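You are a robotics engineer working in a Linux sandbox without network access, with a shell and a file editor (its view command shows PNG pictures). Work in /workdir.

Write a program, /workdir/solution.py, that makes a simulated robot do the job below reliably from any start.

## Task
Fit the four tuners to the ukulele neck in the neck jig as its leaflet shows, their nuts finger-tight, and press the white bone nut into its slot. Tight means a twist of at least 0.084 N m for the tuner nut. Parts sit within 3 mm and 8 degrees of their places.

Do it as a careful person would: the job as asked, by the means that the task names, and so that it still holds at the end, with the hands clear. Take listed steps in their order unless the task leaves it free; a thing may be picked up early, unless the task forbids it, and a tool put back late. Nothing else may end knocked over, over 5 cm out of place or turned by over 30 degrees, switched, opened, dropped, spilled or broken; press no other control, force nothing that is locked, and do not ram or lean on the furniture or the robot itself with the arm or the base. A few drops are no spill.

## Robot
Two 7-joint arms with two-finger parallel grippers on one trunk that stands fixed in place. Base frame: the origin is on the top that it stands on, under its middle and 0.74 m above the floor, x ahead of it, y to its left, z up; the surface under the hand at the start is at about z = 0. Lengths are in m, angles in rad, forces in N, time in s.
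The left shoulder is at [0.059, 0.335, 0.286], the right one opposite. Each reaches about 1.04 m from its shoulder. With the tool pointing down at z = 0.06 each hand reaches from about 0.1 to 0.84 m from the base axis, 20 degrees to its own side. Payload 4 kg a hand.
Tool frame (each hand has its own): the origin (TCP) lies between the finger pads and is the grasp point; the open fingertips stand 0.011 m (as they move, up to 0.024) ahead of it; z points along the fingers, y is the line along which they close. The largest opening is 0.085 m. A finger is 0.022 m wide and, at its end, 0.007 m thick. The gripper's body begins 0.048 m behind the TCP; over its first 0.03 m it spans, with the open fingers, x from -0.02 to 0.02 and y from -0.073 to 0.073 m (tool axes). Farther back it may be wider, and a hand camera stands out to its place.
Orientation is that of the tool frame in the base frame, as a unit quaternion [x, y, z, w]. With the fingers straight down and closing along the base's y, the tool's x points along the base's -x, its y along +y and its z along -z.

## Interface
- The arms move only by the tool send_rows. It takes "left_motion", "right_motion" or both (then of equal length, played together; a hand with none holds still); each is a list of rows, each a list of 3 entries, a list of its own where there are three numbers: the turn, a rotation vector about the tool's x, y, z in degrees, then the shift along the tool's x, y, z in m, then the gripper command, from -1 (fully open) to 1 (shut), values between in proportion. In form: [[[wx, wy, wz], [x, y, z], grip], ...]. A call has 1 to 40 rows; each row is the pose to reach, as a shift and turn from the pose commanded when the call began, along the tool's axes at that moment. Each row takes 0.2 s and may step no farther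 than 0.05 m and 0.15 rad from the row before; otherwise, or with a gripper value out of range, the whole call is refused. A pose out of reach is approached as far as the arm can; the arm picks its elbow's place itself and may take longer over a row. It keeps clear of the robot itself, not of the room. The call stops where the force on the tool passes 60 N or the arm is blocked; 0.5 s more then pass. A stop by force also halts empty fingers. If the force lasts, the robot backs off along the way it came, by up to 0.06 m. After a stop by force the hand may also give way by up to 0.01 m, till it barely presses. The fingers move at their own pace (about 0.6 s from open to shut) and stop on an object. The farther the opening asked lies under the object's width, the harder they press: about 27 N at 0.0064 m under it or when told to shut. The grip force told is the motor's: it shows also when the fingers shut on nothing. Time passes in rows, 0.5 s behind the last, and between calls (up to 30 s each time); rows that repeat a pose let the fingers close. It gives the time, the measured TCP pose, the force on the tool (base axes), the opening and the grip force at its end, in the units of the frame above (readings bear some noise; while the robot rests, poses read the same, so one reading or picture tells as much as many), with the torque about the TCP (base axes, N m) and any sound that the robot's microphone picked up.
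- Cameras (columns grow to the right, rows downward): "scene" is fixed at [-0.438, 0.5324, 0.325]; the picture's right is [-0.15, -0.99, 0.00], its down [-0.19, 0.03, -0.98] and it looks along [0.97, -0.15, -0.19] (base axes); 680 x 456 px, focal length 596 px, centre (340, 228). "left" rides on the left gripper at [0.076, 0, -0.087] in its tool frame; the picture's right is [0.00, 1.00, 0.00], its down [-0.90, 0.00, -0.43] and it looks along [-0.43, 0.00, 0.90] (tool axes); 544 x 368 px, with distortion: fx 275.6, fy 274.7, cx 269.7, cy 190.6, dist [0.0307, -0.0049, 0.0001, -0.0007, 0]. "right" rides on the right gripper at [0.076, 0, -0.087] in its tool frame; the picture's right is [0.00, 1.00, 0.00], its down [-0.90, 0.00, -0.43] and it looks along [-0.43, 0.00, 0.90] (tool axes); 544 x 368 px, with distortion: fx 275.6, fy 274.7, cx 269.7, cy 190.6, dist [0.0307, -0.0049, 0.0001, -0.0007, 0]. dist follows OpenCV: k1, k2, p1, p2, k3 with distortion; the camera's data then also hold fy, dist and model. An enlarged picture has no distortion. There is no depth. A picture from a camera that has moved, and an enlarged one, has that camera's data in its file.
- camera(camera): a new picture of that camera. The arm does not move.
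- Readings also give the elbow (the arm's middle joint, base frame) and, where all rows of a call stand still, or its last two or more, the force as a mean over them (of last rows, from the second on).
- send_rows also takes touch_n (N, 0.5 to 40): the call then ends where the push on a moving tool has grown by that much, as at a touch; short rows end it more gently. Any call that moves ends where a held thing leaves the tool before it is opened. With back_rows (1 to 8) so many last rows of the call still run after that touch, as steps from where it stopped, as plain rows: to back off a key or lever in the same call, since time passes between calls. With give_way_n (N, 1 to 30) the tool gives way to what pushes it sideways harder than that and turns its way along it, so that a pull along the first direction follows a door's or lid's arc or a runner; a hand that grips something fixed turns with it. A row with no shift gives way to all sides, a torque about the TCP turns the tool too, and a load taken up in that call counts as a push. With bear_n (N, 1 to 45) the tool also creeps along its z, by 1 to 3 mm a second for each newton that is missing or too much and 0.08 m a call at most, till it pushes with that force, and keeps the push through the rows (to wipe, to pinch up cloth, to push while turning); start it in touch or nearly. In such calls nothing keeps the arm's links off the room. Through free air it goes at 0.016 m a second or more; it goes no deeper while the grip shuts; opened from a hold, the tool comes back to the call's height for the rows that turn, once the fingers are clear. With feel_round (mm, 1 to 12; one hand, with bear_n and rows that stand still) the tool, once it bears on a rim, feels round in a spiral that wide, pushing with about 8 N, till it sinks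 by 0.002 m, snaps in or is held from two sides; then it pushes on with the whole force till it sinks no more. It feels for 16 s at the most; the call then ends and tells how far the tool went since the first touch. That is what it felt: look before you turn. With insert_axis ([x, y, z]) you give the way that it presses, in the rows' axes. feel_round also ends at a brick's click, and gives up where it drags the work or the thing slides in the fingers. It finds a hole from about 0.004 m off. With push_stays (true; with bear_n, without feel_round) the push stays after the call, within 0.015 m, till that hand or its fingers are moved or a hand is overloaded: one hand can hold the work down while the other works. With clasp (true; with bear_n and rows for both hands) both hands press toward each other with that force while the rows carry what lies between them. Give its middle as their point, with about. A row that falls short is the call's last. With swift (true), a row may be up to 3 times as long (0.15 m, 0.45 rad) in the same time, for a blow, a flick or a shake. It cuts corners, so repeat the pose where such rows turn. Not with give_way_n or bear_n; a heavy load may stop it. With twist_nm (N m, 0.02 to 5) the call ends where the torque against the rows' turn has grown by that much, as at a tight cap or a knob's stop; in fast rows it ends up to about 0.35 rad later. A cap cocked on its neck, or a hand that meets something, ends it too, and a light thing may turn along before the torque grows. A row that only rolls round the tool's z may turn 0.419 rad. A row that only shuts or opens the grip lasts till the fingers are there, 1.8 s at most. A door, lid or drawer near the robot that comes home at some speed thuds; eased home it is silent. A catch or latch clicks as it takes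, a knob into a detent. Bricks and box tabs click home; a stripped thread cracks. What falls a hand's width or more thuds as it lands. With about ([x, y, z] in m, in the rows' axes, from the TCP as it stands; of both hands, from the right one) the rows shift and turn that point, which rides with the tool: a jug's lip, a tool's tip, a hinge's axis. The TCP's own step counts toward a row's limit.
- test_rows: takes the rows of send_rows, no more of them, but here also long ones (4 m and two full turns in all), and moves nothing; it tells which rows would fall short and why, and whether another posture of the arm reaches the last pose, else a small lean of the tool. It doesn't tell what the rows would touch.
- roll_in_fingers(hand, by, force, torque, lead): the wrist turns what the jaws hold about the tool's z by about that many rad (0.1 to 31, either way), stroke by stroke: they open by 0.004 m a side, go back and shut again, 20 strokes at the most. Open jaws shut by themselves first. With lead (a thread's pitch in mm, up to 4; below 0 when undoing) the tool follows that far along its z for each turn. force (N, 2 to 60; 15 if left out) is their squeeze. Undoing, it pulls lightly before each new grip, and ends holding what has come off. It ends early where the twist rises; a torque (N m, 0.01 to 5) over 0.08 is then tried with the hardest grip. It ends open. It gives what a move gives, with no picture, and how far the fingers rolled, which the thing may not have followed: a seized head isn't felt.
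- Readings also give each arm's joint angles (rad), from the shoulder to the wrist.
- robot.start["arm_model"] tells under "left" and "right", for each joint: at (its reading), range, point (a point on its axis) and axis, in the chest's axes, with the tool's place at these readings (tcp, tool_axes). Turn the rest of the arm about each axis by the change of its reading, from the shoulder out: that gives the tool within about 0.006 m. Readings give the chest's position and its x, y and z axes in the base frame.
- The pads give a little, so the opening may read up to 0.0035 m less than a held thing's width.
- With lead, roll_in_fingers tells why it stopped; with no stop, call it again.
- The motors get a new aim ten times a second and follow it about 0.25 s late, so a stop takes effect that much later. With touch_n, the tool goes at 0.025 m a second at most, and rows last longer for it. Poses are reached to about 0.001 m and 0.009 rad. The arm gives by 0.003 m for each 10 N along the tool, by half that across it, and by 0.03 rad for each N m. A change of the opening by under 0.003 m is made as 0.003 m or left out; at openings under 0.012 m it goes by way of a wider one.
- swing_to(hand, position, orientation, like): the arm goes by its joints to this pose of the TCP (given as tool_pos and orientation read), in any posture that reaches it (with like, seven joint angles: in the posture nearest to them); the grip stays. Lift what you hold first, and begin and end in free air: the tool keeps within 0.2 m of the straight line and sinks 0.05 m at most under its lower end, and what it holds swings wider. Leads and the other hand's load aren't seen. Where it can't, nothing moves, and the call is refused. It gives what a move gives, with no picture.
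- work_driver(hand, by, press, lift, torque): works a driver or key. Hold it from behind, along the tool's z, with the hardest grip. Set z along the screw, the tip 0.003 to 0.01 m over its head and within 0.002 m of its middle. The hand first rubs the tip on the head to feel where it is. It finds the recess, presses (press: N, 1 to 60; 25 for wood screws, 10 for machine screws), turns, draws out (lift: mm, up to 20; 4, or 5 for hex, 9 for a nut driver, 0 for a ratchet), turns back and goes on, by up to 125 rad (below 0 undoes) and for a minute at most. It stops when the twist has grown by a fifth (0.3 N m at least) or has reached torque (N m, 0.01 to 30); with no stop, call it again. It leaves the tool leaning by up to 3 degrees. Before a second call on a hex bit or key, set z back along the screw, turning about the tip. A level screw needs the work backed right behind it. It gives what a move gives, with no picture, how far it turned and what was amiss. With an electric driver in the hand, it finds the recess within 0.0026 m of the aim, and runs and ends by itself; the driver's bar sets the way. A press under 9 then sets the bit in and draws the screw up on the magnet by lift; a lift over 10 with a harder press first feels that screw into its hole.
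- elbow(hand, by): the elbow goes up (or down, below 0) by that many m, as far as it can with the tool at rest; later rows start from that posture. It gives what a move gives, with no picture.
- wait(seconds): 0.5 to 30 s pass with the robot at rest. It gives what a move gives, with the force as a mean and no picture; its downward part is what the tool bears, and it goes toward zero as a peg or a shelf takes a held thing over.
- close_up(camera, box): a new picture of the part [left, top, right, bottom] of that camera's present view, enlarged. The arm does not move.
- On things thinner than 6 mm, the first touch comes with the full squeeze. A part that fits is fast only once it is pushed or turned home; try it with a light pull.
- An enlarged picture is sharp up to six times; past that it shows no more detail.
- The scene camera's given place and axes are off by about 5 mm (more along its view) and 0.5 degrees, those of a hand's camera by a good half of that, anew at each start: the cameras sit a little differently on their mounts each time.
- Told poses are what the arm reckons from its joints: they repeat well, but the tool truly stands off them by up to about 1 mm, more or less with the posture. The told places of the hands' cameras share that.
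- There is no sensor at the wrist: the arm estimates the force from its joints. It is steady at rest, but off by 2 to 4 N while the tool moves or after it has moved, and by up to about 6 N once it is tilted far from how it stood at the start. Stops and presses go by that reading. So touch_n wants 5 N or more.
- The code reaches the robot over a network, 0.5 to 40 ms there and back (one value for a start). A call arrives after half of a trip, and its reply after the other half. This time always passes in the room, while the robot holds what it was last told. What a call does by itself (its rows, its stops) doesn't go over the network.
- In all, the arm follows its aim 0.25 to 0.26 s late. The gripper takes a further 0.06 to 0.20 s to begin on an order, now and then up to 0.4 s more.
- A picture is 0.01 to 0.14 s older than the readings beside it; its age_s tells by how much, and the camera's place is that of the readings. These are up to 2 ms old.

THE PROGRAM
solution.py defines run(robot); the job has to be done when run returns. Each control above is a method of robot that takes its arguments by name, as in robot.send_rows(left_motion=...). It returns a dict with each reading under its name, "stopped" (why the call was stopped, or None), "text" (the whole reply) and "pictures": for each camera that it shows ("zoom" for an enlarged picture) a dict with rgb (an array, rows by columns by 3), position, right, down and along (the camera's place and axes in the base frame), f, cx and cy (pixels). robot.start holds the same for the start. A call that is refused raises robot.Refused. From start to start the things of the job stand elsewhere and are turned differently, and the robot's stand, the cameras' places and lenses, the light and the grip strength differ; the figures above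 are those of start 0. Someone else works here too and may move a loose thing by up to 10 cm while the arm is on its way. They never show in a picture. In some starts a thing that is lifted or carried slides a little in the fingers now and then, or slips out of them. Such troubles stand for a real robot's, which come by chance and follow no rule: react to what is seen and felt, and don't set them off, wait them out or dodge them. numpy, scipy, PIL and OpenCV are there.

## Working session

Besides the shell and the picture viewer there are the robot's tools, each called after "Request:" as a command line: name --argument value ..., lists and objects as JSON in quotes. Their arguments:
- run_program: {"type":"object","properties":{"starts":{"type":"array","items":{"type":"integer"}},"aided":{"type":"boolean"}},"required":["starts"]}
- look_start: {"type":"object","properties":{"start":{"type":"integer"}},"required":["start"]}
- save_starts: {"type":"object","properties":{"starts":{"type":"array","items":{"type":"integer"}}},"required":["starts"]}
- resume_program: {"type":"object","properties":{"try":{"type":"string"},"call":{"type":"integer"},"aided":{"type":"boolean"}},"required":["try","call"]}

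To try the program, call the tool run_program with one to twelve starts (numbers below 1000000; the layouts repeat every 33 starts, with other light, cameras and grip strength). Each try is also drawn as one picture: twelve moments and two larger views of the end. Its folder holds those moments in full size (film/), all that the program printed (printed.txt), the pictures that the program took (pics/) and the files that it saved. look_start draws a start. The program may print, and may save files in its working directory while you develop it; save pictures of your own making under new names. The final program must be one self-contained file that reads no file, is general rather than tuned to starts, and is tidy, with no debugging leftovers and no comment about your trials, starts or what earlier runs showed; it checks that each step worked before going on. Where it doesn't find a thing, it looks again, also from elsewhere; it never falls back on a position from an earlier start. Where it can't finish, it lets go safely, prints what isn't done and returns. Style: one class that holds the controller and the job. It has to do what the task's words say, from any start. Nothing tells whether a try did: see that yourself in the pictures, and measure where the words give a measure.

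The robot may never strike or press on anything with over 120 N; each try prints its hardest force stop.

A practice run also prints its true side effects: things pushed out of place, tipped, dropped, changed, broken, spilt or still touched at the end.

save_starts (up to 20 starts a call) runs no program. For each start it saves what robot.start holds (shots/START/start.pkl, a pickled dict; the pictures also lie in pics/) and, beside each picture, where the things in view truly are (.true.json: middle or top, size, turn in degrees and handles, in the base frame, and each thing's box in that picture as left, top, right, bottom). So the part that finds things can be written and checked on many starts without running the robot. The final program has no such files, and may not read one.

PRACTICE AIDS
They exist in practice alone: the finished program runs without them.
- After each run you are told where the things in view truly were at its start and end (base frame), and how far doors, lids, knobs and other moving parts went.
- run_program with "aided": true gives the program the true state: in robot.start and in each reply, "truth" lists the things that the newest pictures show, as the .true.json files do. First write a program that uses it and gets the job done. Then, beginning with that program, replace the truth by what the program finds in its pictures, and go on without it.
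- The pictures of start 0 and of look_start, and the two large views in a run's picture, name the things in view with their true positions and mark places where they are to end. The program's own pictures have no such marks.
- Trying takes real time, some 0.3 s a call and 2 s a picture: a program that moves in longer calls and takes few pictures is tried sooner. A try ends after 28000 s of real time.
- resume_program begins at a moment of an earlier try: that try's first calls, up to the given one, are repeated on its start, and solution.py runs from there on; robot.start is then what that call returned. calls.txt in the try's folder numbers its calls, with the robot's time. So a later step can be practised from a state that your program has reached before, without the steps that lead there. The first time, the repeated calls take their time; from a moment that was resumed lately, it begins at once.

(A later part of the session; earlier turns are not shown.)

Request:
run_program --starts '[5,50,52,53,62,64,66,67,68,69,70,71]'

```text
start 5: the program ran to its end; ended at 1558 s after 405 calls; force stops 0; side effects: none; picture: runs/033_start5/film.png
truly, at the start (base frame, m): ukulele neck middle [0.316, 0.214, 0.011], turned -89.0 degrees; ukulele tuner middle [0.157, -0.151, 0.021], turned -173.0 degrees; brass tuner washer middle [0.251, -0.092, 0.015], turned -96.0 degrees; ukulele tuner middle [0.313, -0.068, 0.021], turned -144.0 degrees; brass tuner washer middle [0.25, -0.13, 0.015], turned -90.0 degrees; ukulele tuner middle [0.065, 0.12, 0.021], turned 89.0 degrees; brass tuner washer middle [0.25, -0.17, 0.015], turned -90.0 degrees; brass tuner washer middle [0.254, -0.209, 0.015], turned -98.0 degrees; tuner nut middle [0.392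, -0.187, 0.003], turned -125.0 degrees; tuner nut middle [0.308, -0.121, 0.003], turned 67.0 degrees; tuner nut middle [0.345, -0.14, 0.003], turned -24.0 degrees; tuner nut middle [0.341, -0.238, 0.003], turned 44.0 degrees; white bone nut middle [-0.051, -0.109, 0.005], turned -154.0 degrees; tuner leaflet middle [0.479, 0.06, 0.133], turned -90.0 degrees; pickup leaflet middle [0.479, -0.55, 0.133], turned -90.0 degrees
truly, at the end (base frame, m): ukulele neck middle [0.169, 0.162, 0.034], turned -89.0 degrees; ukulele tuner middle [0.138, 0.064, 0.033], turned 88.0 degrees; ukulele tuner middle [0.138, 0.017, 0.033], turned 88.0 degrees; ukulele tuner middle [0.202, 0.064, 0.033], turned -92.0 degrees; brass tuner washer middle [0.19, 0.064, 0.037], turned -99.0 degrees; ukulele tuner middle [0.202, 0.016, 0.033], turned -92.0 degrees; brass tuner washer middle [0.151, 0.064, 0.037], turned -125.0 degrees; tuner nut middle [0.15, 0.064, 0.041], turned -64.0 degrees; tuner nut middle [0.19, 0.016, 0.041], turned -46.0 degrees; tuner nut middle [0.15, 0.016, 0.041], turned 56.0 degrees; tuner nut middle [0.19, 0.064, 0.041], turned 124.0 degrees; white bone nut middle [0.169, 0.113, 0.045], turned -90.0 degrees; tuner leaflet middle [0.479, 0.06, 0.133], turned -90.0 degrees; pickup leaflet middle [0.479, -0.55, 0.133], turned -90.0 degrees
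The tuners and the bone nut are fitted.

start 50: the program ran to its end; ended at 1413 s after 369 calls; force stops 0; side effects: none; picture: runs/033_start50/film.png
truly, at the start (base frame, m): ukulele neck middle [0.44, 0.198, 0.011], turned -87.0 degrees; ukulele tuner middle [0.465, -0.136, 0.021], turned 85.0 degrees; brass tuner washer middle [0.408, -0.041, 0.015], turned -84.0 degrees; ukulele tuner middle [0.214, -0.267, 0.021], turned -71.0 degrees; brass tuner washer middle [0.4, -0.079, 0.015], turned -89.0 degrees; brass tuner washer middle [0.403, -0.119, 0.015], turned -85.0 degrees; ukulele tuner middle [0.058, -0.121, 0.021], turned 64.0 degrees; brass tuner washer middle [0.407, -0.16, 0.015], turned -85.0 degrees; tuner nut middle [0.463, -0.095, 0.003], turned -177.0 degrees; tuner nut middle [0.303, -0.124, 0.003], turned 74.0 degrees; tuner nut middle [0.498, -0.07, 0.003], turned -78.0 degrees; white bone nut middle [0.333, -0.05, 0.005], turned -35.0 degrees; tuner leaflet middle [0.629, 0.11, 0.133], turned -90.0 degrees; maple spacer middle [0.362, -0.35, 0.016], turned -90.0 degrees; cream slug coil middle [0.425, -0.39, 0.006], turned -90.0 degrees; bar magnet middle [0.32, -0.35, 0.016], turned -90.0 degrees
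truly, at the end (base frame, m): ukulele neck middle [0.319, 0.212, 0.034], turned -89.0 degrees; ukulele tuner middle [0.288, 0.066, 0.033], turned 88.0 degrees; brass tuner washer middle [0.34, 0.067, 0.037], turned -65.0 degrees; ukulele tuner middle [0.352, 0.114, 0.033], turned -92.0 degrees; brass tuner washer middle [0.3, 0.114, 0.037], turned -87.0 degrees; ukulele tuner middle [0.288, 0.115, 0.033], turned 87.0 degrees; brass tuner washer middle [0.3, 0.066, 0.037], turned -42.0 degrees; brass tuner washer middle [0.34, 0.114, 0.037], turned -83.0 degrees; tuner nut middle [0.3, 0.066, 0.041], turned -42.0 degrees; tuner nut middle [0.34, 0.114, 0.041], turned 150.0 degrees; tuner nut middle [0.3, 0.114, 0.041], turned 23.0 degrees; white bone nut middle [0.319, 0.163, 0.045], turned -90.0 degrees
The tuners and the bone nut are fitted.

start 52: the program ran to its end; ended at 1454 s after 366 calls; force stops 0; side effects: none; picture: runs/033_start52/film.png
truly, at the start (base frame, m): ukulele neck middle [0.413, 0.244, 0.011], turned -90.0 degrees; ukulele tuner middle [0.018, -0.256, 0.021], turned 108.0 degrees; brass tuner washer middle [0.35, -0.09, 0.015], turned -90.0 degrees; ukulele tuner middle [0.095, -0.169, 0.021], turned 26.0 degrees; brass tuner washer middle [0.362, -0.133, 0.012], turned -103.0 degrees; ukulele tuner middle [0.129, -0.021, 0.021], turned 155.0 degrees; brass tuner washer middle [0.35, -0.17, 0.015], turned -90.0 degrees; ukulele tuner middle [0.356, -0.291, 0.021], turned 61.0 degrees; brass tuner washer middle [0.35, -0.21, 0.015], turned -90.0 degrees; tuner nut middle [0.364, -0.041, 0.003], turned 135.0 degrees; tuner nut middle [0.41, -0.223, 0.003], turned -67.0 degrees; tuner leaflet middle [0.571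, 0.032, 0.133], turned -89.0 degrees; maple spacer middle [0.312, -0.4, 0.016], turned -90.0 degrees; bar magnet middle [0.27, -0.4, 0.016], turned -90.0 degrees; cream slug coil middle [0.375, -0.44, 0.006], turned -90.0 degrees; maple spacer middle [0.228, -0.4, 0.016], turned -90.0 degrees
truly, at the end (base frame, m): ukulele neck middle [0.269, 0.162, 0.034], turned -89.0 degrees; ukulele tuner middle [0.238, 0.065, 0.033], turned 88.0 degrees; brass tuner washer middle [0.29, 0.016, 0.037], turned -57.0 degrees; brass tuner washer middle [0.25, 0.064, 0.037], turned -74.0 degrees; brass tuner washer middle [0.25, 0.016, 0.037], turned -24.0 degrees; ukulele tuner middle [0.302, 0.064, 0.033], turned -92.0 degrees; brass tuner washer middle [0.29, 0.064, 0.037], turned -16.0 degrees; tuner nut middle [0.29, 0.016, 0.041], turned -120.0 degrees; tuner nut middle [0.29, 0.064, 0.041], turned -173.0 degrees; tuner nut middle [0.25, 0.064, 0.041], turned 133.0 degrees; white bone nut middle [0.269, 0.113, 0.045], turned 90.0 degrees
The tuners and the bone nut are fitted.

start 53: the program ran to its end; ended at 2008 s after 437 calls; force stops 0; side effects: none; picture: runs/033_start53/film.png
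truly, at the start (base frame, m): ukulele neck middle [0.774, 0.43, 0.011], turned -135.0 degrees; ukulele tuner middle [0.302, 0.454, 0.021], turned 169.0 degrees; brass tuner washer middle [0.573, 0.29, 0.015], turned -135.0 degrees; ukulele tuner middle [0.409, 0.554, 0.021], turned 169.0 degrees; brass tuner washer middle [0.545, 0.262, 0.015], turned -135.0 degrees; ukulele tuner middle [0.613, 0.243, 0.021], turned 83.0 degrees; brass tuner washer middle [0.516, 0.233, 0.015], turned -135.0 degrees; ukulele tuner middle [0.427, 0.3, 0.021], turned -179.0 degrees; brass tuner washer middle [0.475, 0.199, 0.007], turned -131.0 degrees; tuner nut middle [0.462, 0.342, 0.003], turned 3.0 degrees; tuner nut middle [0.543, 0.191, 0.003], turned -79.0 degrees; tuner nut middle [0.487, 0.608, 0.003], turned -78.0 degrees; tuner nut middle [0.346, 0.288, 0.003], turned -37.0 degrees; white bone nut middle [0.554, 0.362, 0.005], turned -131.0 degrees; maple spacer middle [0.327, 0.098, 0.016], turned -135.0 degrees; cream slug coil middle [0.343, 0.025, 0.006], turned -135.0 degrees
truly, at the end (base frame, m): ukulele neck middle [0.774, 0.43, 0.011], turned -135.0 degrees; ukulele tuner middle [0.647, 0.433, 0.033], turned -135.0 degrees; brass tuner washer middle [0.573, 0.29, 0.015], turned -135.0 degrees; ukulele tuner middle [0.569, 0.444, 0.033], turned 46.0 degrees; brass tuner washer middle [0.545, 0.262, 0.015], turned -135.0 degrees; ukulele tuner middle [0.615, 0.299, 0.011], turned -41.0 degrees; brass tuner washer middle [0.516, 0.233, 0.015], turned -135.0 degrees; ukulele tuner middle [0.614, 0.399, 0.033], turned -135.0 degrees; brass tuner washer middle [0.475, 0.199, 0.007], turned -131.0 degrees; tuner nut middle [0.462, 0.342, 0.003], turned 3.0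 degrees; tuner nut middle [0.543, 0.191, 0.003], turned -79.0 degrees; tuner nut middle [0.487, 0.608, 0.003], turned -78.0 degrees; tuner nut middle [0.346, 0.288, 0.003], turned -37.0 degrees; white bone nut middle [0.554, 0.362, 0.005], turned -131.0 degrees; pickup leaflet middle [0.409, -0.197, 0.133], turned -135.0 degrees
Stopped: no tuner could be picked up.
Not done: tuner, neck, washer, washer, washer, washer, nut, nut, nut, nut, bone nut.

start 62: the program ran to its end; ended at 1465 s after 375 calls; force stops 0; side effects: none; picture: runs/033_start62/film.png
truly, at the start (base frame, m): ukulele neck middle [0.396, 0.196, 0.011], turned -85.0 degrees; ukulele tuner middle [0.027, -0.235, 0.021], turned 78.0 degrees; brass tuner washer middle [0.35, -0.09, 0.015], turned -90.0 degrees; ukulele tuner middle [0.296, -0.252, 0.021], turned -171.0 degrees; brass tuner washer middle [0.34, -0.128, 0.013], turned -98.0 degrees; ukulele tuner middle [0.415, -0.067, 0.021], turned 18.0 degrees; brass tuner washer middle [0.35, -0.17, 0.015], turned -90.0 degrees; brass tuner washer middle [0.345, -0.219, 0.011], turned -94.0 degrees; tuner nut middle [0.418, -0.148, 0.003], turned -73.0 degrees; tuner nut middle [0.25, -0.097, 0.003], turned 52.0 degrees; tuner nut middle [0.431, -0.182, 0.003], turned -174.0 degrees; tuner nut middle [0.2, -0.241, 0.003], turned 22.0 degrees; tuner leaflet middle [0.579, 0.051, 0.133], turned -90.0 degrees; maple spacer middle [0.312, -0.4, 0.016], turned -90.0 degrees; cream slug coil middle [0.375, -0.44, 0.006], turned -90.0 degrees; pickup leaflet middle [0.579, -0.55, 0.133], turned -90.0 degrees
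truly, at the end (base frame, m): ukulele neck middle [0.268, 0.162, 0.034], turned -89.0 degrees; ukulele tuner middle [0.238, 0.065, 0.033], turned 88.0 degrees; ukulele tuner middle [0.302, 0.016, 0.033], turned -91.0 degrees; brass tuner washer middle [0.29, 0.064, 0.037], turned -135.0 degrees; ukulele tuner middle [0.302, 0.064, 0.033], turned -92.0 degrees; brass tuner washer middle [0.25, 0.064, 0.037], turned -67.0 degrees; tuner nut middle [0.25, 0.016, 0.041], turned -169.0 degrees; tuner nut middle [0.29, 0.016, 0.041], turned -179.0 degrees; tuner nut middle [0.25, 0.064, 0.041], turned -47.0 degrees; tuner nut middle [0.29, 0.064, 0.041], turned 20.0 degrees; white bone nut middle [0.269, 0.113, 0.045], turned -90.0 degrees
The tuners and the bone nut are fitted.

start 64: the program ran to its end; ended at 1511 s after 398 calls; force stops 0; side effects: none; picture: runs/033_start64/film.png
truly, at the start (base frame, m): ukulele neck middle [0.4, 0.241, 0.011], turned -89.0 degrees; ukulele tuner middle [0.481, -0.248, 0.021], turned 17.0 degrees; brass tuner washer middle [0.35, -0.09, 0.015], turned -90.0 degrees; ukulele tuner middle [0.02, -0.227, 0.021], turned -168.0 degrees; brass tuner washer middle [0.35, -0.13, 0.015], turned -90.0 degrees; ukulele tuner middle [0.241, -0.105, 0.021], turned 135.0 degrees; brass tuner washer middle [0.342, -0.167, 0.015], turned -95.0 degrees; ukulele tuner middle [0.081, 0.003, 0.021], turned -11.0 degrees; brass tuner washer middle [0.356, -0.208, 0.015], turned -94.0 degrees; tuner nut middle [0.24, -0.159, 0.003], turned 108.0 degrees; tuner nut middle [0.057, 0.101, 0.003], turned -4.0 degrees; tuner nut middle [0.298, -0.12, 0.003], turned 62.0 degrees; tuner nut middle [0.274, -0.162, 0.003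], turned -148.0 degrees; white bone nut middle [0.197, 0.223, 0.005], turned -28.0 degrees; tuner leaflet middle [0.561, 0.049, 0.133], turned -89.0 degrees; maple spacer middle [0.312, -0.4, 0.016], turned -90.0 degrees
truly, at the end (base frame, m): ukulele neck middle [0.268, 0.162, 0.034], turned -89.0 degrees; ukulele tuner middle [0.302, 0.064, 0.033], turned -92.0 degrees; brass tuner washer middle [0.29, 0.015, 0.037], turned -56.0 degrees; ukulele tuner middle [0.238, 0.017, 0.033], turned 88.0 degrees; brass tuner washer middle [0.25, 0.016, 0.037], turned -38.0 degrees; brass tuner washer middle [0.249, 0.064, 0.037], turned -66.0 degrees; ukulele tuner middle [0.238, 0.065, 0.033], turned 88.0 degrees; brass tuner washer middle [0.29, 0.064, 0.037], turned -79.0 degrees; tuner nut middle [0.25, 0.064, 0.041], turned -171.0 degrees; tuner nut middle [0.29, 0.064, 0.041], turned -55.0 degrees; tuner nut middle [0.25, 0.016, 0.041], turned -55.0 degrees; white bone nut middle [0.269, 0.113, 0.045], turned -89.0 degrees
The tuners and the bone nut are fitted.

start 66: the program ran to its end; ended at 2645 s after 1083 calls; force stops 0; side effects: none; picture: runs/033_start66/film.png
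truly, at the start (base frame, m): ukulele neck middle [0.828, 0.492, 0.011], turned -130.0 degrees; ukulele tuner middle [0.408, 0.496, 0.021], turned -157.0 degrees; brass tuner washer middle [0.573, 0.29, 0.015], turned -135.0 degrees; ukulele tuner middle [0.539, 0.58, 0.021], turned -62.0 degrees; brass tuner washer middle [0.553, 0.258, 0.013], turned -125.0 degrees; ukulele tuner middle [0.336, 0.366, 0.021], turned 160.0 degrees; brass tuner washer middle [0.522, 0.228, 0.015], turned -132.0 degrees; ukulele tuner middle [0.528, 0.325, 0.021], turned 117.0 degrees; brass tuner washer middle [0.488, 0.205, 0.015], turned -135.0 degrees; tuner nut middle [0.442, 0.296, 0.003], turned -120.0 degrees; tuner nut middle [0.282, 0.336, 0.003], turned 85.0 degrees; tuner nut middle [0.646, 0.339, 0.003], turned -153.0 degrees; tuner nut middle [0.47, 0.335, 0.003], turned 112.0 degrees; white bone nut middle [0.456, 0.535, 0.005], turned -44.0 degrees; maple spacer middle [0.327, 0.098, 0.016], turned -135.0 degrees; bar magnet middle [0.297, 0.127, 0.016], turned -135.0 degrees
truly, at the end (base frame, m): ukulele neck middle [0.747, 0.594, 0.035], turned -146.0 degrees; ukulele tuner middle [0.602, 0.529, 0.033], turned 89.0 degrees; brass tuner washer middle [0.628, 0.517, 0.037], turned -125.0 degrees; ukulele tuner middle [0.681, 0.511, 0.033], turned -163.0 degrees; brass tuner washer middle [0.606, 0.464, 0.015], turned 55.0 degrees; ukulele tuner middle [0.64, 0.484, 0.033], turned -163.0 degrees; brass tuner washer middle [0.609, 0.467, 0.016], turned 46.0 degrees; ukulele tuner middle [0.646, 0.564, 0.021], turned 45.0 degrees; brass tuner washer middle [0.614, 0.528, 0.037], turned -167.0 degrees; tuner nut middle [0.442, 0.296, 0.003], turned -120.0 degrees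; tuner nut middle [0.282, 0.336, 0.003], turned 85.0 degrees; tuner nut middle [0.646, 0.339, 0.003], turned -153.0 degrees; tuner nut middle [0.47, 0.335, 0.003], turned 112.0 degrees; white bone nut middle [0.456, 0.535, 0.005], turned -44.0 degrees; pickup leaflet middle [0.409, -0.197, 0.133], turned -135.0 degrees
Stopped: no washer could be picked up.
Not done: washer, nut, nut, nut, nut, bone nut.

start 67: the program ran to its end; ended at 1416 s after 352 calls; force stops 0; side effects: none; picture: runs/033_start67/film.png
truly, at the start (base frame, m): ukulele neck middle [0.445, 0.112, 0.011], turned -90.0 degrees; ukulele tuner middle [0.214, -0.311, 0.021], turned -173.0 degrees; brass tuner washer middle [0.4, -0.14, 0.015], turned -90.0 degrees; ukulele tuner middle [0.319, -0.258, 0.021], turned -111.0 degrees; brass tuner washer middle [0.396, -0.182, 0.015], turned -86.0 degrees; brass tuner washer middle [0.4, -0.22, 0.015], turned -90.0 degrees; ukulele tuner middle [0.049, -0.08, 0.021], turned 64.0 degrees; brass tuner washer middle [0.399, -0.26, 0.015], turned -102.0 degrees; tuner nut middle [0.281, -0.147, 0.003], turned 105.0 degrees; tuner nut middle [0.519, -0.264, 0.003], turned -56.0 degrees; tuner nut middle [0.437, -0.1, 0.003], turned -168.0 degrees; tuner nut middle [0.485, -0.252, 0.003], turned -171.0 degrees; white bone nut middle [0.379, -0.098, 0.005], turned 138.0 degrees; tuner leaflet middle [0.609, 0.0, 0.133], turned -90.0 degrees; pickup leaflet middle [0.629, -0.6, 0.133], turned -90.0 degrees; cream slug coil middle [0.425, -0.49, 0.006], turned -90.0 degrees
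truly, at the end (base frame, m): ukulele neck middle [0.319, 0.112, 0.034], turned -89.0 degrees; ukulele tuner middle [0.288, 0.015, 0.033], turned 88.0 degrees; brass tuner washer middle [0.34, -0.033, 0.037], turned -104.0 degrees; ukulele tuner middle [0.352, -0.034, 0.033], turned -92.0 degrees; brass tuner washer middle [0.3, -0.034, 0.037], turned -55.0 degrees; ukulele tuner middle [0.288, -0.033, 0.033], turned 88.0 degrees; brass tuner washer middle [0.34, 0.014, 0.037], turned -92.0 degrees; ukulele tuner middle [0.352, 0.014, 0.033], turned -92.0 degrees; brass tuner washer middle [0.3, 0.014, 0.037], turned -60.0 degrees; tuner nut middle [0.34, -0.034, 0.041], turned 132.0 degrees; tuner nut middle [0.3, 0.014, 0.041], turned -176.0 degrees; tuner nut middle [0.34, 0.014, 0.041], turned 60.0 degrees; tuner nut middle [0.3, -0.034, 0.041], turned 56.0 degrees; white bone nut middle [0.32, 0.063, 0.045], turned 90.0 degrees; pickup base plate middle [0.341, -0.613, 0.024], turned -90.0 degrees
The tuners and the bone nut are fitted.

start 68: the program ran to its end; ended at 1798 s after 550 calls; force stops 0; side effects: none; picture: runs/033_start68/film.png
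truly, at the start (base frame, m): ukulele neck middle [0.454, 0.264, 0.011], turned -87.0 degrees; ukulele tuner middle [0.208, -0.263, 0.021], turned 69.0 degrees; brass tuner washer middle [0.397, -0.042, 0.015], turned -94.0 degrees; ukulele tuner middle [0.481, -0.086, 0.021], turned -142.0 degrees; brass tuner washer middle [0.395, -0.08, 0.015], turned -88.0 degrees; ukulele tuner middle [0.046, -0.12, 0.021], turned -10.0 degrees; brass tuner washer middle [0.4, -0.12, 0.015], turned -90.0 degrees; ukulele tuner middle [0.26, -0.063, 0.021], turned 131.0 degrees; brass tuner washer middle [0.4, -0.16, 0.015], turned -90.0 degrees; tuner nut middle [0.462, -0.186, 0.003], turned 97.0 degrees; tuner nut middle [0.46, -0.002, 0.003], turned 113.0 degrees; tuner nut middle [0.337, -0.242, 0.003], turned 61.0 degrees; white bone nut middle [0.378, -0.197, 0.005], turned 151.0 degrees; maple spacer middle [0.362, -0.35, 0.016], turned -90.0 degrees; tuner leaflet middle [0.624, 0.089, 0.133], turned -90.0 degrees; bar magnet middle [0.32, -0.35, 0.016], turned -90.0 degrees
truly, at the end (base frame, m): ukulele neck middle [0.319, 0.212, 0.034], turned -89.0 degrees; brass tuner washer middle [0.341, 0.066, 0.037], turned -69.0 degrees; ukulele tuner middle [0.288, 0.115, 0.033], turned 88.0 degrees; brass tuner washer middle [0.34, 0.115, 0.037], turned -147.0 degrees; ukulele tuner middle [0.352, 0.114, 0.033], turned -91.0 degrees; brass tuner washer middle [0.301, 0.066, 0.037], turned -64.0 degrees; ukulele tuner middle [0.352, 0.066, 0.033], turned -92.0 degrees; brass tuner washer middle [0.3, 0.114, 0.037], turned -70.0 degrees; tuner nut middle [0.34, 0.066, 0.041], turned -61.0 degrees; tuner nut middle [0.3, 0.114, 0.041], turned 10.0 degrees; tuner nut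 middle [0.34, 0.114, 0.041], turned 8.0 degrees; white bone nut middle [0.32, 0.163, 0.045], turned 90.0 degrees
The tuners and the bone nut are fitted.

start 69: the program ran to its end; ended at 1304 s after 333 calls; force stops 0; side effects: none; picture: runs/033_start69/film.png
truly, at the start (base frame, m): ukulele neck middle [0.734, 0.398, 0.011], turned -134.0 degrees; ukulele tuner middle [0.59, 0.14, 0.021], turned -126.0 degrees; brass tuner washer middle [0.538, 0.256, 0.015], turned -136.0 degrees; ukulele tuner middle [0.341, 0.151, 0.021], turned -122.0 degrees; brass tuner washer middle [0.513, 0.225, 0.015], turned -138.0 degrees; ukulele tuner middle [0.469, 0.28, 0.021], turned -90.0 degrees; brass tuner washer middle [0.481, 0.198, 0.015], turned -135.0 degrees; ukulele tuner middle [0.583, 0.224, 0.021], turned 165.0 degrees; brass tuner washer middle [0.448, 0.175, 0.015], turned -132.0 degrees; tuner nut middle [0.427, 0.558, 0.003], turned 13.0 degrees; tuner nut middle [0.438, 0.475, 0.003], turned -98.0 degrees; tuner nut middle [0.297, 0.343, 0.003], turned 72.0 degrees; tuner nut middle [0.395, 0.085, 0.003], turned -61.0 degrees; white bone nut middle [0.479, 0.118, 0.005], turned 13.0 degrees; maple spacer middle [0.291, 0.062, 0.016], turned -135.0 degrees; cream slug coil middle [0.307, -0.011, 0.006], turned -135.0 degrees
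truly, at the end (base frame, m): ukulele neck middle [0.658, 0.49, 0.034], turned -134.0 degrees; ukulele tuner middle [0.567, 0.443, 0.033], turned 44.0 degrees; brass tuner washer middle [0.604, 0.406, 0.037], turned -110.0 degrees; ukulele tuner middle [0.533, 0.409, 0.033], turned 43.0 degrees; brass tuner washer middle [0.576, 0.434, 0.037], turned -101.0 degrees; ukulele tuner middle [0.612, 0.397, 0.033], turned -137.0 degrees; brass tuner washer middle [0.542, 0.4, 0.037], turned -94.0 degrees; ukulele tuner middle [0.578, 0.363, 0.033], turned -137.0 degrees; tuner nut middle [0.57, 0.372, 0.041], turned -50.0 degrees; tuner nut middle [0.542, 0.4, 0.041], turned 13.0 degrees; tuner nut middle [0.576, 0.434, 0.041], turned 78.0 degrees; tuner nut middle [0.604, 0.406, 0.041], turned 16.0 degrees; white bone nut middle [0.624, 0.455, 0.045], turned 46.0 degrees; pickup leaflet middle [0.374, -0.232, 0.133], turned -135.0 degrees
The tuners and the bone nut are fitted.

start 70: the program ran to its end; ended at 1348 s after 331 calls; force stops 0; side effects: none; picture: runs/033_start70/film.png
truly, at the start (base frame, m): ukulele neck middle [0.438, 0.196, 0.011], turned -88.0 degrees; ukulele tuner middle [0.267, -0.144, 0.021], turned 64.0 degrees; brass tuner washer middle [0.398, -0.039, 0.015], turned -97.0 degrees; ukulele tuner middle [0.126, -0.192, 0.021], turned 130.0 degrees; brass tuner washer middle [0.405, -0.079, 0.015], turned -85.0 degrees; ukulele tuner middle [0.472, -0.116, 0.021], turned -15.0 degrees; brass tuner washer middle [0.4, -0.12, 0.015], turned -90.0 degrees; ukulele tuner middle [0.176, -0.055, 0.021], turned -53.0 degrees; brass tuner washer middle [0.4, -0.16, 0.015], turned -90.0 degrees; tuner nut middle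 [0.504, 0.143, 0.003], turned -149.0 degrees; tuner nut middle [0.252, -0.014, 0.003], turned 31.0 degrees; tuner nut middle [0.33, -0.151, 0.003], turned 106.0 degrees; tuner nut middle [0.137, 0.038, 0.003], turned -161.0 degrees; tuner leaflet middle [0.629, 0.11, 0.133], turned -90.0 degrees; maple spacer middle [0.362, -0.35, 0.016], turned -90.0 degrees; cream slug coil middle [0.425, -0.39, 0.006], turned -90.0 degrees
truly, at the end (base frame, m): ukulele neck middle [0.319, 0.212, 0.034], turned -89.0 degrees; ukulele tuner middle [0.352, 0.066, 0.033], turned -91.0 degrees; brass tuner washer middle [0.3, 0.114, 0.037], turned -93.0 degrees; ukulele tuner middle [0.352, 0.113, 0.033], turned -92.0 degrees; ukulele tuner middle [0.288, 0.114, 0.033], turned 88.0 degrees; ukulele tuner middle [0.288, 0.066, 0.033], turned 88.0 degrees; brass tuner washer middle [0.34, 0.114, 0.037], turned -22.0 degrees; tuner nut middle [0.3, 0.114, 0.041], turned -32.0 degrees; tuner nut middle [0.34, 0.114, 0.041], turned -88.0 degrees; white bone nut middle [0.319, 0.163, 0.045], turned -90.0 degrees
The tuners and the bone nut are fitted.

start 71: the program ran to its end; ended at 1383 s after 341 calls; force stops 0; side effects: none; picture: runs/033_start71/film.png
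truly, at the start (base frame, m): ukulele neck middle [0.316, 0.214, 0.011], turned -89.0 degrees; ukulele tuner middle [0.157, -0.151, 0.021], turned -173.0 degrees; brass tuner washer middle [0.251, -0.092, 0.015], turned -96.0 degrees; ukulele tuner middle [0.313, -0.068, 0.021], turned -144.0 degrees; brass tuner washer middle [0.25, -0.13, 0.015], turned -90.0 degrees; ukulele tuner middle [0.065, 0.12, 0.021], turned 89.0 degrees; brass tuner washer middle [0.25, -0.17, 0.015], turned -90.0 degrees; ukulele tuner middle [0.175, -0.258, 0.021], turned 133.0 degrees; brass tuner washer middle [0.254, -0.209, 0.015], turned -98.0 degrees; tuner nut middle [0.392, -0.187, 0.003], turned -125.0 degrees; tuner nut middle [0.345, -0.14, 0.003], turned -24.0 degrees; tuner nut middle [0.341, -0.238, 0.003], turned 44.0 degrees; white bone nut middle [-0.051, -0.109, 0.005], turned -154.0 degrees; tuner leaflet middle [0.479, 0.06, 0.133], turned -90.0 degrees; pickup leaflet middle [0.479, -0.55, 0.133], turned -90.0 degrees; cream slug coil middle [0.275, -0.44, 0.006], turned -90.0 degrees
truly, at the end (base frame, m): ukulele neck middle [0.17, 0.162, 0.034], turned -90.0 degrees; ukulele tuner middle [0.202, 0.016, 0.033], turned -92.0 degrees; ukulele tuner middle [0.202, 0.064, 0.033], turned -92.0 degrees; ukulele tuner middle [0.138, 0.064, 0.033], turned 89.0 degrees; brass tuner washer middle [0.19, 0.064, 0.037], turned -86.0 degrees; ukulele tuner middle [0.138, 0.016, 0.033], turned 88.0 degrees; brass tuner washer middle [0.15, 0.064, 0.037], turned -127.0 degrees; tuner nut middle [0.15, 0.064, 0.041], turned -67.0 degrees; tuner nut middle [0.19, 0.064, 0.041], turned 122.0 degrees; white bone nut middle [0.17, 0.113, 0.045], turned -90.0 degrees; tuner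 leaflet middle [0.479, 0.06, 0.133], turned -90.0 degrees; pickup leaflet middle [0.479, -0.55, 0.133], turned -90.0 degrees
The tuners and the bone nut are fitted.
```

```bash
cd /workdir; python3 dev/an.py runs/033_start* | sed -E 's/\(array\(\[([^]]*)\]\), ([0-9]+)\)/\2/g' | cut -c1-620
```

```text
033_start5 t 1557.8 Lx3 |34t LOST#41 miss felt |59t felt |76t |94t LOST#105 BACK#105 |117t gonex2 felt |145N |165w |187w |208w |229w |250n |276n miss LOST#297 BACK#297 |300n |326n |352n gone |383b |402end
033_start50 t 1413.2 Lx3 |32t LOST#39 miss felt |58t LOST#66 BACK#66 |71t felt |87t |102t <right tuner True 1> felt |131N |151w |180w |201w |222w |243n |269n |295n |321n |347b |366end
033_start52 t 1453.8 Lx3 |34t |49t felt |65t felt |82t <right tuner False 3> |117N |137w |166w |187w |208w |235n |261n |287n |313n refx2 |344b |363end
033_start53 t 2008.2 Lx3 |30t |45t LOST#53 miss |69t gone |89t LOST#96 miss gone Lx3 gone Lx9 gonex2 Lx11 gone Lx19 gone Lx6 gone Lx14 gonex2 L gone Lx9 gone Lx20 gone |435end
033_start62 t 1465.4 ref Lx3 |37t |53t gone |76t felt |94t <right tuner False 3> |128N |148w |170w |191w |221w |248n |274n |300n |327n |353b |372end
033_start64 t 1510.8 Lx3 |34t felt |50t LOST#59 BACK#59 |64t felt |80t felt |101t miss gone |129N |149w |178w |199w miss |233w |260n |286n |312n |338n |367b L felt |393end
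033_start66 t 2645.1 Lx3 |30t felt |46t |61t feltx2 |84t |100N |120w |149w |170w |191w feltx2 BACK#220 |225w feltx2 BACK#253 |258w feltx2 BACK#286 |291w feltx2 BACK#319 |324w feltx2 BACK#360 |365w felt miss BACK#403 |406w missx2 BACK#454 |457w missx2 gonex2 miss gone <rake washer [68.1485 45.1631 37.6842] [ 0. 24.  0.] [ 0.4765  0.1877 34.3943]> <rake washer [72.3435 33.3813 49.2596] [ 0. 24.  0.] [ 0.3889  0.1728 12.3188]> gone miss gone miss BACK#632 |635w gonex2 Lx2 gone miss gone <rake washer [73.7609 46.8974 43.1638] [-8.4853  8.4853  0.    ] [ 0.4249 -0.0023 28.8146]> gone miss gone miss <rake washer [73.65
033_start67 t 1415.5 Lx3 |32t felt |48t |63t felt |79t felt |95N |115w |144w |165w |186w |207n |233n miss gone |277n |303n |329b |349end
033_start68 t 1798.3 Lx3 |32t |47t feltx2 |70t |85t |103N |124w miss LOST#157 miss LOST#173 BACK#173 |176w missx4 |249w <rake washer [-253.7998  -77.3318   40.5277] [ 0. 40.  0.] [-39.6995  -0.9086  -4.7823]> miss gone miss LOST#317 miss |341w |363w missx2 |418n |444n |470n |496n |525b |545end
033_start69 t 1304.5 Lx3 |30t felt |47t |62t felt |79t gone felt |100N |120w |142w |163w |184w |205n |231n |257n |283n |311b |330end
033_start70 t 1348.4 Lx3 |32t gone felt |53t felt |69t |84t |100N |120w |142w |163w |184w |205n |231n |257n |283n |309b |328end
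033_start71 t 1383.0 Lx3 |34t gone |54t felt |70t |86t felt |105N |125w |147w |168w |189w |210n |236n |262n |293n |319b |338end
```

View /workdir/runs/033_start66/film.png

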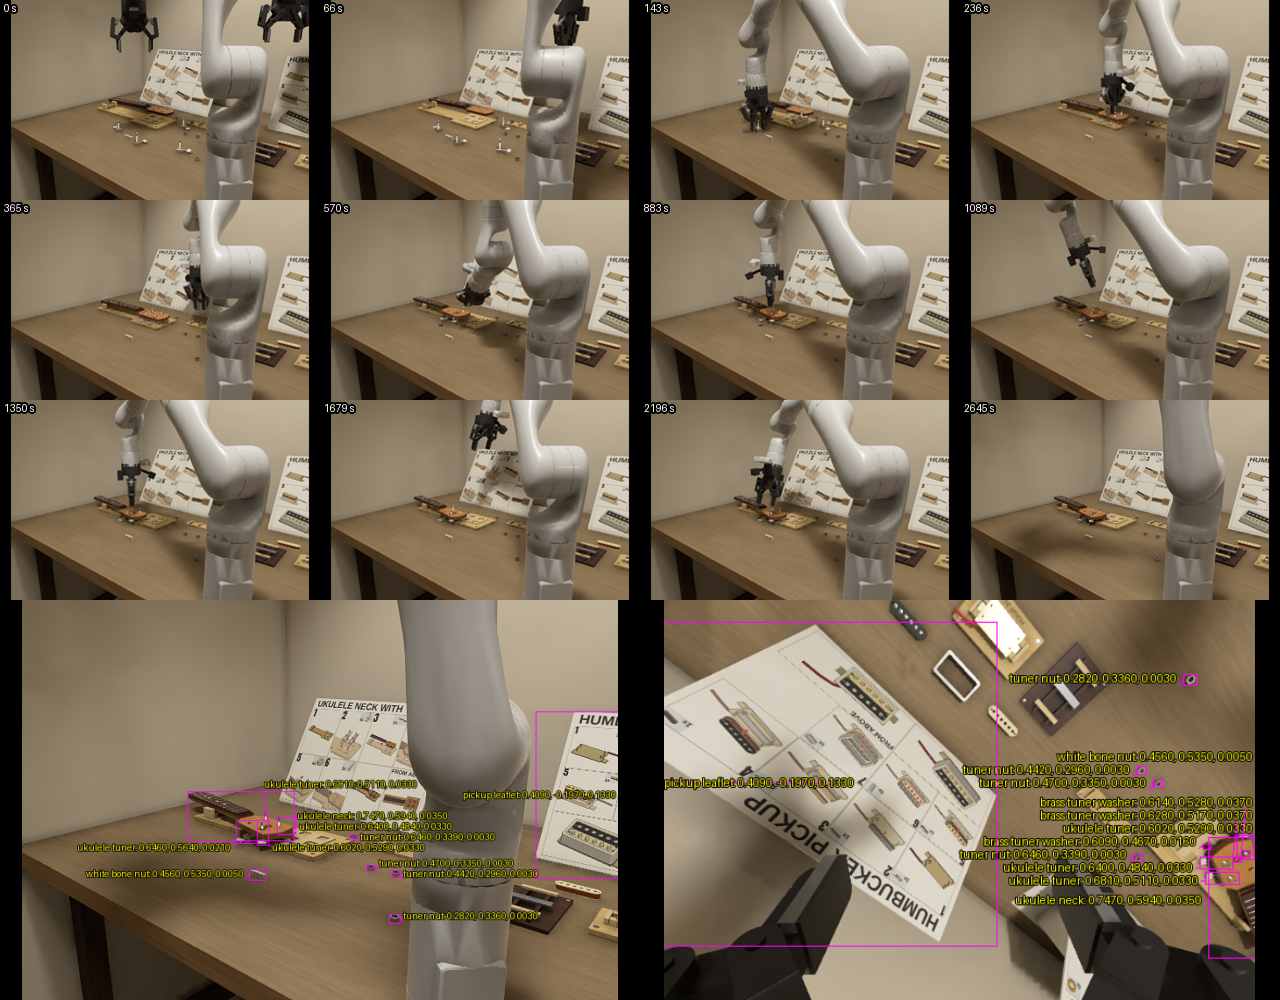

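```bash
cd /workdir; awk '/== state 61 /,/== state 120 /' runs/033_start66/log.txt | sed -E 's/ q\[[^]]*\]//' | cut -c1-210
```

```text
== state 61 before tuner (24, -20)
#62 t133.8 send_ l n1  p[0.5767, 0.4353, 0.0919] F[-1.2, -0.4, 0.6] T w0.0699 f0 
#63 t137.3 swing l n0  p[0.5288, 0.5744, 0.0918] F[0.5, -1.7, -0.7] T w0.0699 f0 
#64 picture v0064_pinpoint
forms [0.9]
pinpoint tuner True [0.5287 0.574  0.     0.4189] [ 0.5292  0.5741 -0.      0.4882] 
grasp left tuner [0.5292 0.5741 0.028 ] z axis [ 0.  0. -1.] offset [ 0.      0.     27.9809]
#65 t139.1 send_ l n1  p[0.5287, 0.5739, 0.087] F[1.8, -2.1, 0.5] T w0.0309 f0 
#66 t142.6 send_ l n15 {'touch_n': 7.0} p[0.5295, 0.5741, 0.0273] F[-0.4, 0.1, 1.8] T[-0.05, -0.12, 0.21] w0.0309 f0 
#67 t143.8 send_ l n1  p[0.5293, 0.5743, 0.0285] F[0.3, -0.3, 1.7] T w0.0219 f38 
#68 t145.3 send_ l n5  p[0.529, 0.5738, 0.092] F[1.2, 0.5, 0.2] T w0.0219 f38 
grasped True
#69 t148.9 swing l n0  p[0.6398, 0.4408, 0.0919] F[-1.1, 0.7, 1.6] T w0.0219 f38 
#70 t149.8 send_ l n2  p[0.6393, 0.4411, 0.0545] F[-0.3, -1.2, 0.4] T w0.0219 f38 
#71 picture v0071_insert
held tuner 0.92 [ 0.82   -0.      0.0138  0.      0.7499 -0.    ]
mark 0.57 [-0.0376  0.367   0.0251  2.0196]
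#72 t150.8 send_ l n1  p[0.6397, 0.442, 0.047] F[0.5, -0.3, 0.0] T w0.0219 f38 
#73 t152.4 send_ l n6 {'touch_n': 7.0} p[0.6395, 0.4419, 0.0439] F[-0.1, -1.1, 0.3] T[0.14, 0.16, 0.12] w0.0219 f37 stopped in row 5 (left hand): the force on the tool changed by as much as was asked; the comma
short tuner [0.3443 0.1351 4.5391]
#74 t159.3 send_ l n4 {'bear_n': 8, 'feel_round': 3} p[0.6316, 0.442, 0.0436] F[-0.2, -2.3, 10.0] T[0.08, -0.04, 0.05] w0.0219 f38 the left tool went since the first touch: [-0.0079, 0.0001, 0.0]
felt [-7.5557  0.2351  4.2391]
#75 t160.1 send_ l n1  p[0.6308, 0.4429, 0.0438] F[0.6, -1.7, 4.0] T w0.0219 f38 
#76 t161.0 send_ l n2  p[0.6297, 0.4439, 0.0532] F[-0.4, 0.2, -0.3] T w0.0219 f38 
#77 t161.9 send_ l n1  p[0.6384, 0.4416, 0.0548] F[0.4, 0.5, 0.6] T w0.0219 f38 
#78 picture v0078_insert
held tuner 0.92 [-0.034  -0.      0.0044  0.      0.6747 -0.    ]
mark 0.61 [-0.0163  0.2723 -0.0193 -0.6115]
#79 t163.0 send_ l n1  p[0.6391, 0.4416, 0.0464] F[1.2, -0.7, -1.0] T w0.0219 f38 
#80 t164.6 send_ l n6 {'touch_n': 7.0} p[0.6392, 0.4417, 0.0438] F[0.1, -0.6, 1.6] T[0.14, -0.05, 0.13] w0.0219 f38 stopped in row 5 (left hand): the force on the tool changed by as much as was asked; the comma
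short tuner [-0.0203  0.146   4.4788]
#81 t177.9 send_ l n4 {'bear_n': 8, 'feel_round': 3} p[0.6403, 0.441, 0.0405] F[-0.4, -0.7, -0.7] T[-0.08, 0.15, -0.08] w0.0219 f38 the left tool went since the first touch: [0.001, -0.0008, -0.0033] / stopped 
felt [ 1.0797 -0.554   1.1788]
#82 t179.0 send_ l n1  p[0.6404, 0.4409, 0.0404] F[0.8, -0.6, -1.5] T w0.0300 f0 
#83 t180.0 send_ l n2  p[0.6404, 0.4405, 0.0911] F[1.0, 1.3, -0.9] T w0.0300 f0 
#84 picture v0084_shows
shows 0.89 0.9
== state 84 before tuner (24, 20)
#85 t181.8 send_ l n1  p[0.6407, 0.4407, 0.0916] F[0.7, 0.5, -0.5] T w0.0699 f0 
#86 t186.6 swing l n0  p[0.5386, 0.3296, 0.0919] F[1.0, 0.2, 1.3] T w0.0699 f0 
#87 picture v0087_pinpoint
#88 picture v0088_pinpoint
forms [0.76]
pinpoint tuner True [0.5389 0.3292 0.     3.5605] [ 0.5375  0.3288 -0.      3.5944] 
grasp left tuner [0.5375 0.3288 0.028 ] z axis [ 0.  0. -1.] offset [ 0.      0.     27.9809]
#89 t189.2 send_ l n1  p[0.5374, 0.3293, 0.0866] F[0.3, -1.0, 0.8] T w0.0309 f0 
#90 t192.8 send_ l n15 {'touch_n': 7.0} p[0.5372, 0.3289, 0.0282] F[0.0, -2.2, 1.6] T[0.32, 0.01, 0.12] w0.0309 f0 
#91 t193.9 send_ l n1  p[0.5371, 0.3289, 0.0282] F[0.1, -2.4, 1.9] T w0.0219 f38 
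#92 t195.5 send_ l n5  p[0.5376, 0.3289, 0.0916] F[-0.3, -2.2, -0.9] T w0.0219 f37 
grasped True
#93 t200.5 swing l n0  p[0.6116, 0.4696, 0.0915] F[-0.9, 0.2, 1.0] T w0.0219 f38 
#94 t201.5 send_ l n2  p[0.6117, 0.4698, 0.057] F[0.1, 0.3, 0.3] T w0.0219 f37 
#95 picture v0095_insert
held tuner 0.77 [ 1.7942  0.      0.016  -0.      0.1948 -0.    ]
mark 0.44 [-0.0575  0.1228  0.0684 -1.0785]
#96 t202.4 send_ l n1  p[0.6091, 0.471, 0.0468] F[-0.3, -0.8, -1.6] T w0.0219 f38 
#97 t204.3 send_ l n5 {'touch_n': 7.0} p[0.6103, 0.4711, 0.0402] F[-0.8, 0.4, 2.0] T[0.01, -0.07, 0.09] w0.0219 f38 stopped in row 5 (left hand): the force on the tool changed by as much as was asked; the comma
short tuner [ 0.4398  0.2199 -0.1064]
#98 t205.3 send_ l n1  p[0.6103, 0.4711, 0.0401] F[-0.6, 0.4, 1.5] T w0.0300 f0 
#99 t206.2 send_ l n2  p[0.6097, 0.4708, 0.0916] F[-1.7, -0.7, 1.3] T w0.0300 f0 
#100 picture v0100_shows
shows 0.76 0.4
== state 100 before neck (0, 0)
#101 t207.7 send_ l n1  p[0.6096, 0.4708, 0.0917] F[-1.8, -0.5, 1.6] T w0.0699 f0 
#102 t212.2 swing l n0  p[0.8051, 0.4668, 0.092] F[-1.0, -0.2, -1.7] T w0.0699 f0 
#103 picture v0103_pinpoint_neck
pinpoint neck True [0.7488 0.398  0.     0.8883] [ 0.7486  0.3989 -0.      0.8722] 
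grasp left neck [0.8061 0.4673 0.029 ] z axis [ 0.1591  0.1894 -0.9689] offset [93.7167  0.      5.9627]
#104 t213.4 send_ l n1  p[0.8063, 0.4672, 0.0868] F[-1.9, 0.3, 0.5] T w0.0516 f0 
#105 t216.9 send_ l n15 {'touch_n': 7.0} p[0.8057, 0.4674, 0.0285] F[-0.6, -1.4, 0.1] T[0.1, -0.11, 0.16] w0.0516 f0 
#106 t218.4 send_ l n1  p[0.8058, 0.4673, 0.0289] F[-0.1, -1.5, 0.6] T w0.0372 f37 
#107 t219.9 send_ l n5  p[0.8056, 0.467, 0.0916] F[-0.7, -0.8, -2.8] T w0.0372 f38 
grasped True
#108 t220.7 send_ l n1  p[0.8058, 0.4668, 0.0997] F[1.0, -1.5, -2.4] T w0.0372 f37 
#109 t222.6 send_ l n7  p[0.672, 0.5015, 0.0999] F[-0.3, -2.8, -1.2] T w0.0372 f37 
#110 t223.4 send_ l n1  p[0.6714, 0.5015, 0.0882] F[0.0, -1.1, 0.0] T w0.0372 f37 
#111 picture v0111_insert
held neck 1.0 [ -0.4518   0.0975   0.3594  -0.0398 -13.7759   7.7842]
mark 0.91 [-0.3161 -0.035   0.0992  0.7071]
#112 t224.3 send_ l n1  p[0.6718, 0.5018, 0.0867] F[0.6, -1.1, -0.3] T w0.0372 f38 
#113 t228.9 send_ l n19 {'touch_n': 5} p[0.6717, 0.5015, 0.0532] F[-0.4, -0.2, 1.6] T[0.04, -0.22, 0.03] w0.0372 f38 stopped in row 19 (left hand): the force on the tool changed by as much as was asked; the com
short neck [0.5617 0.5615 0.2567]
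#114 t229.8 send_ l n1  p[0.6717, 0.5015, 0.0531] F[-0.2, -0.3, 1.5] T w0.0513 f0 
#115 t230.8 send_ l n2  p[0.671, 0.5017, 0.0914] F[-1.0, -0.7, -1.4] T w0.0513 f0 
#116 t232.3 swing l n0  p[0.6079, 0.4378, 0.0973] F[-0.6, -0.4, 1.4] T w0.0513 f0 
#117 t233.4 send_ l n1  p[0.6083, 0.4379, 0.0971] F[0.1, 0.7, 1.2] T w0.0000 f20 
#118 t236.0 send_ l n10 {'touch_n': 7.0} p[0.6083, 0.4381, 0.06] F[-0.4, 0.2, 5.1] T[-0.06, 0.1, 0.21] w0.0000 f28 
#119 t238.5 send_ l n10 {'bear_n': 10} p[0.6084, 0.438, 0.0599] F[-2.2, -0.2, 10.1] T[-0.06, 0.16, 0.22] w0.0000 f28 
pressed -0.0057465585049029655 False
#120 t239.4 send_ l n1  p[0.6087, 0.4385, 0.0878] F[1.6, -0.2, 0.7] T w0.0000 f21 
== state 120 before washer (-24, -20)
```

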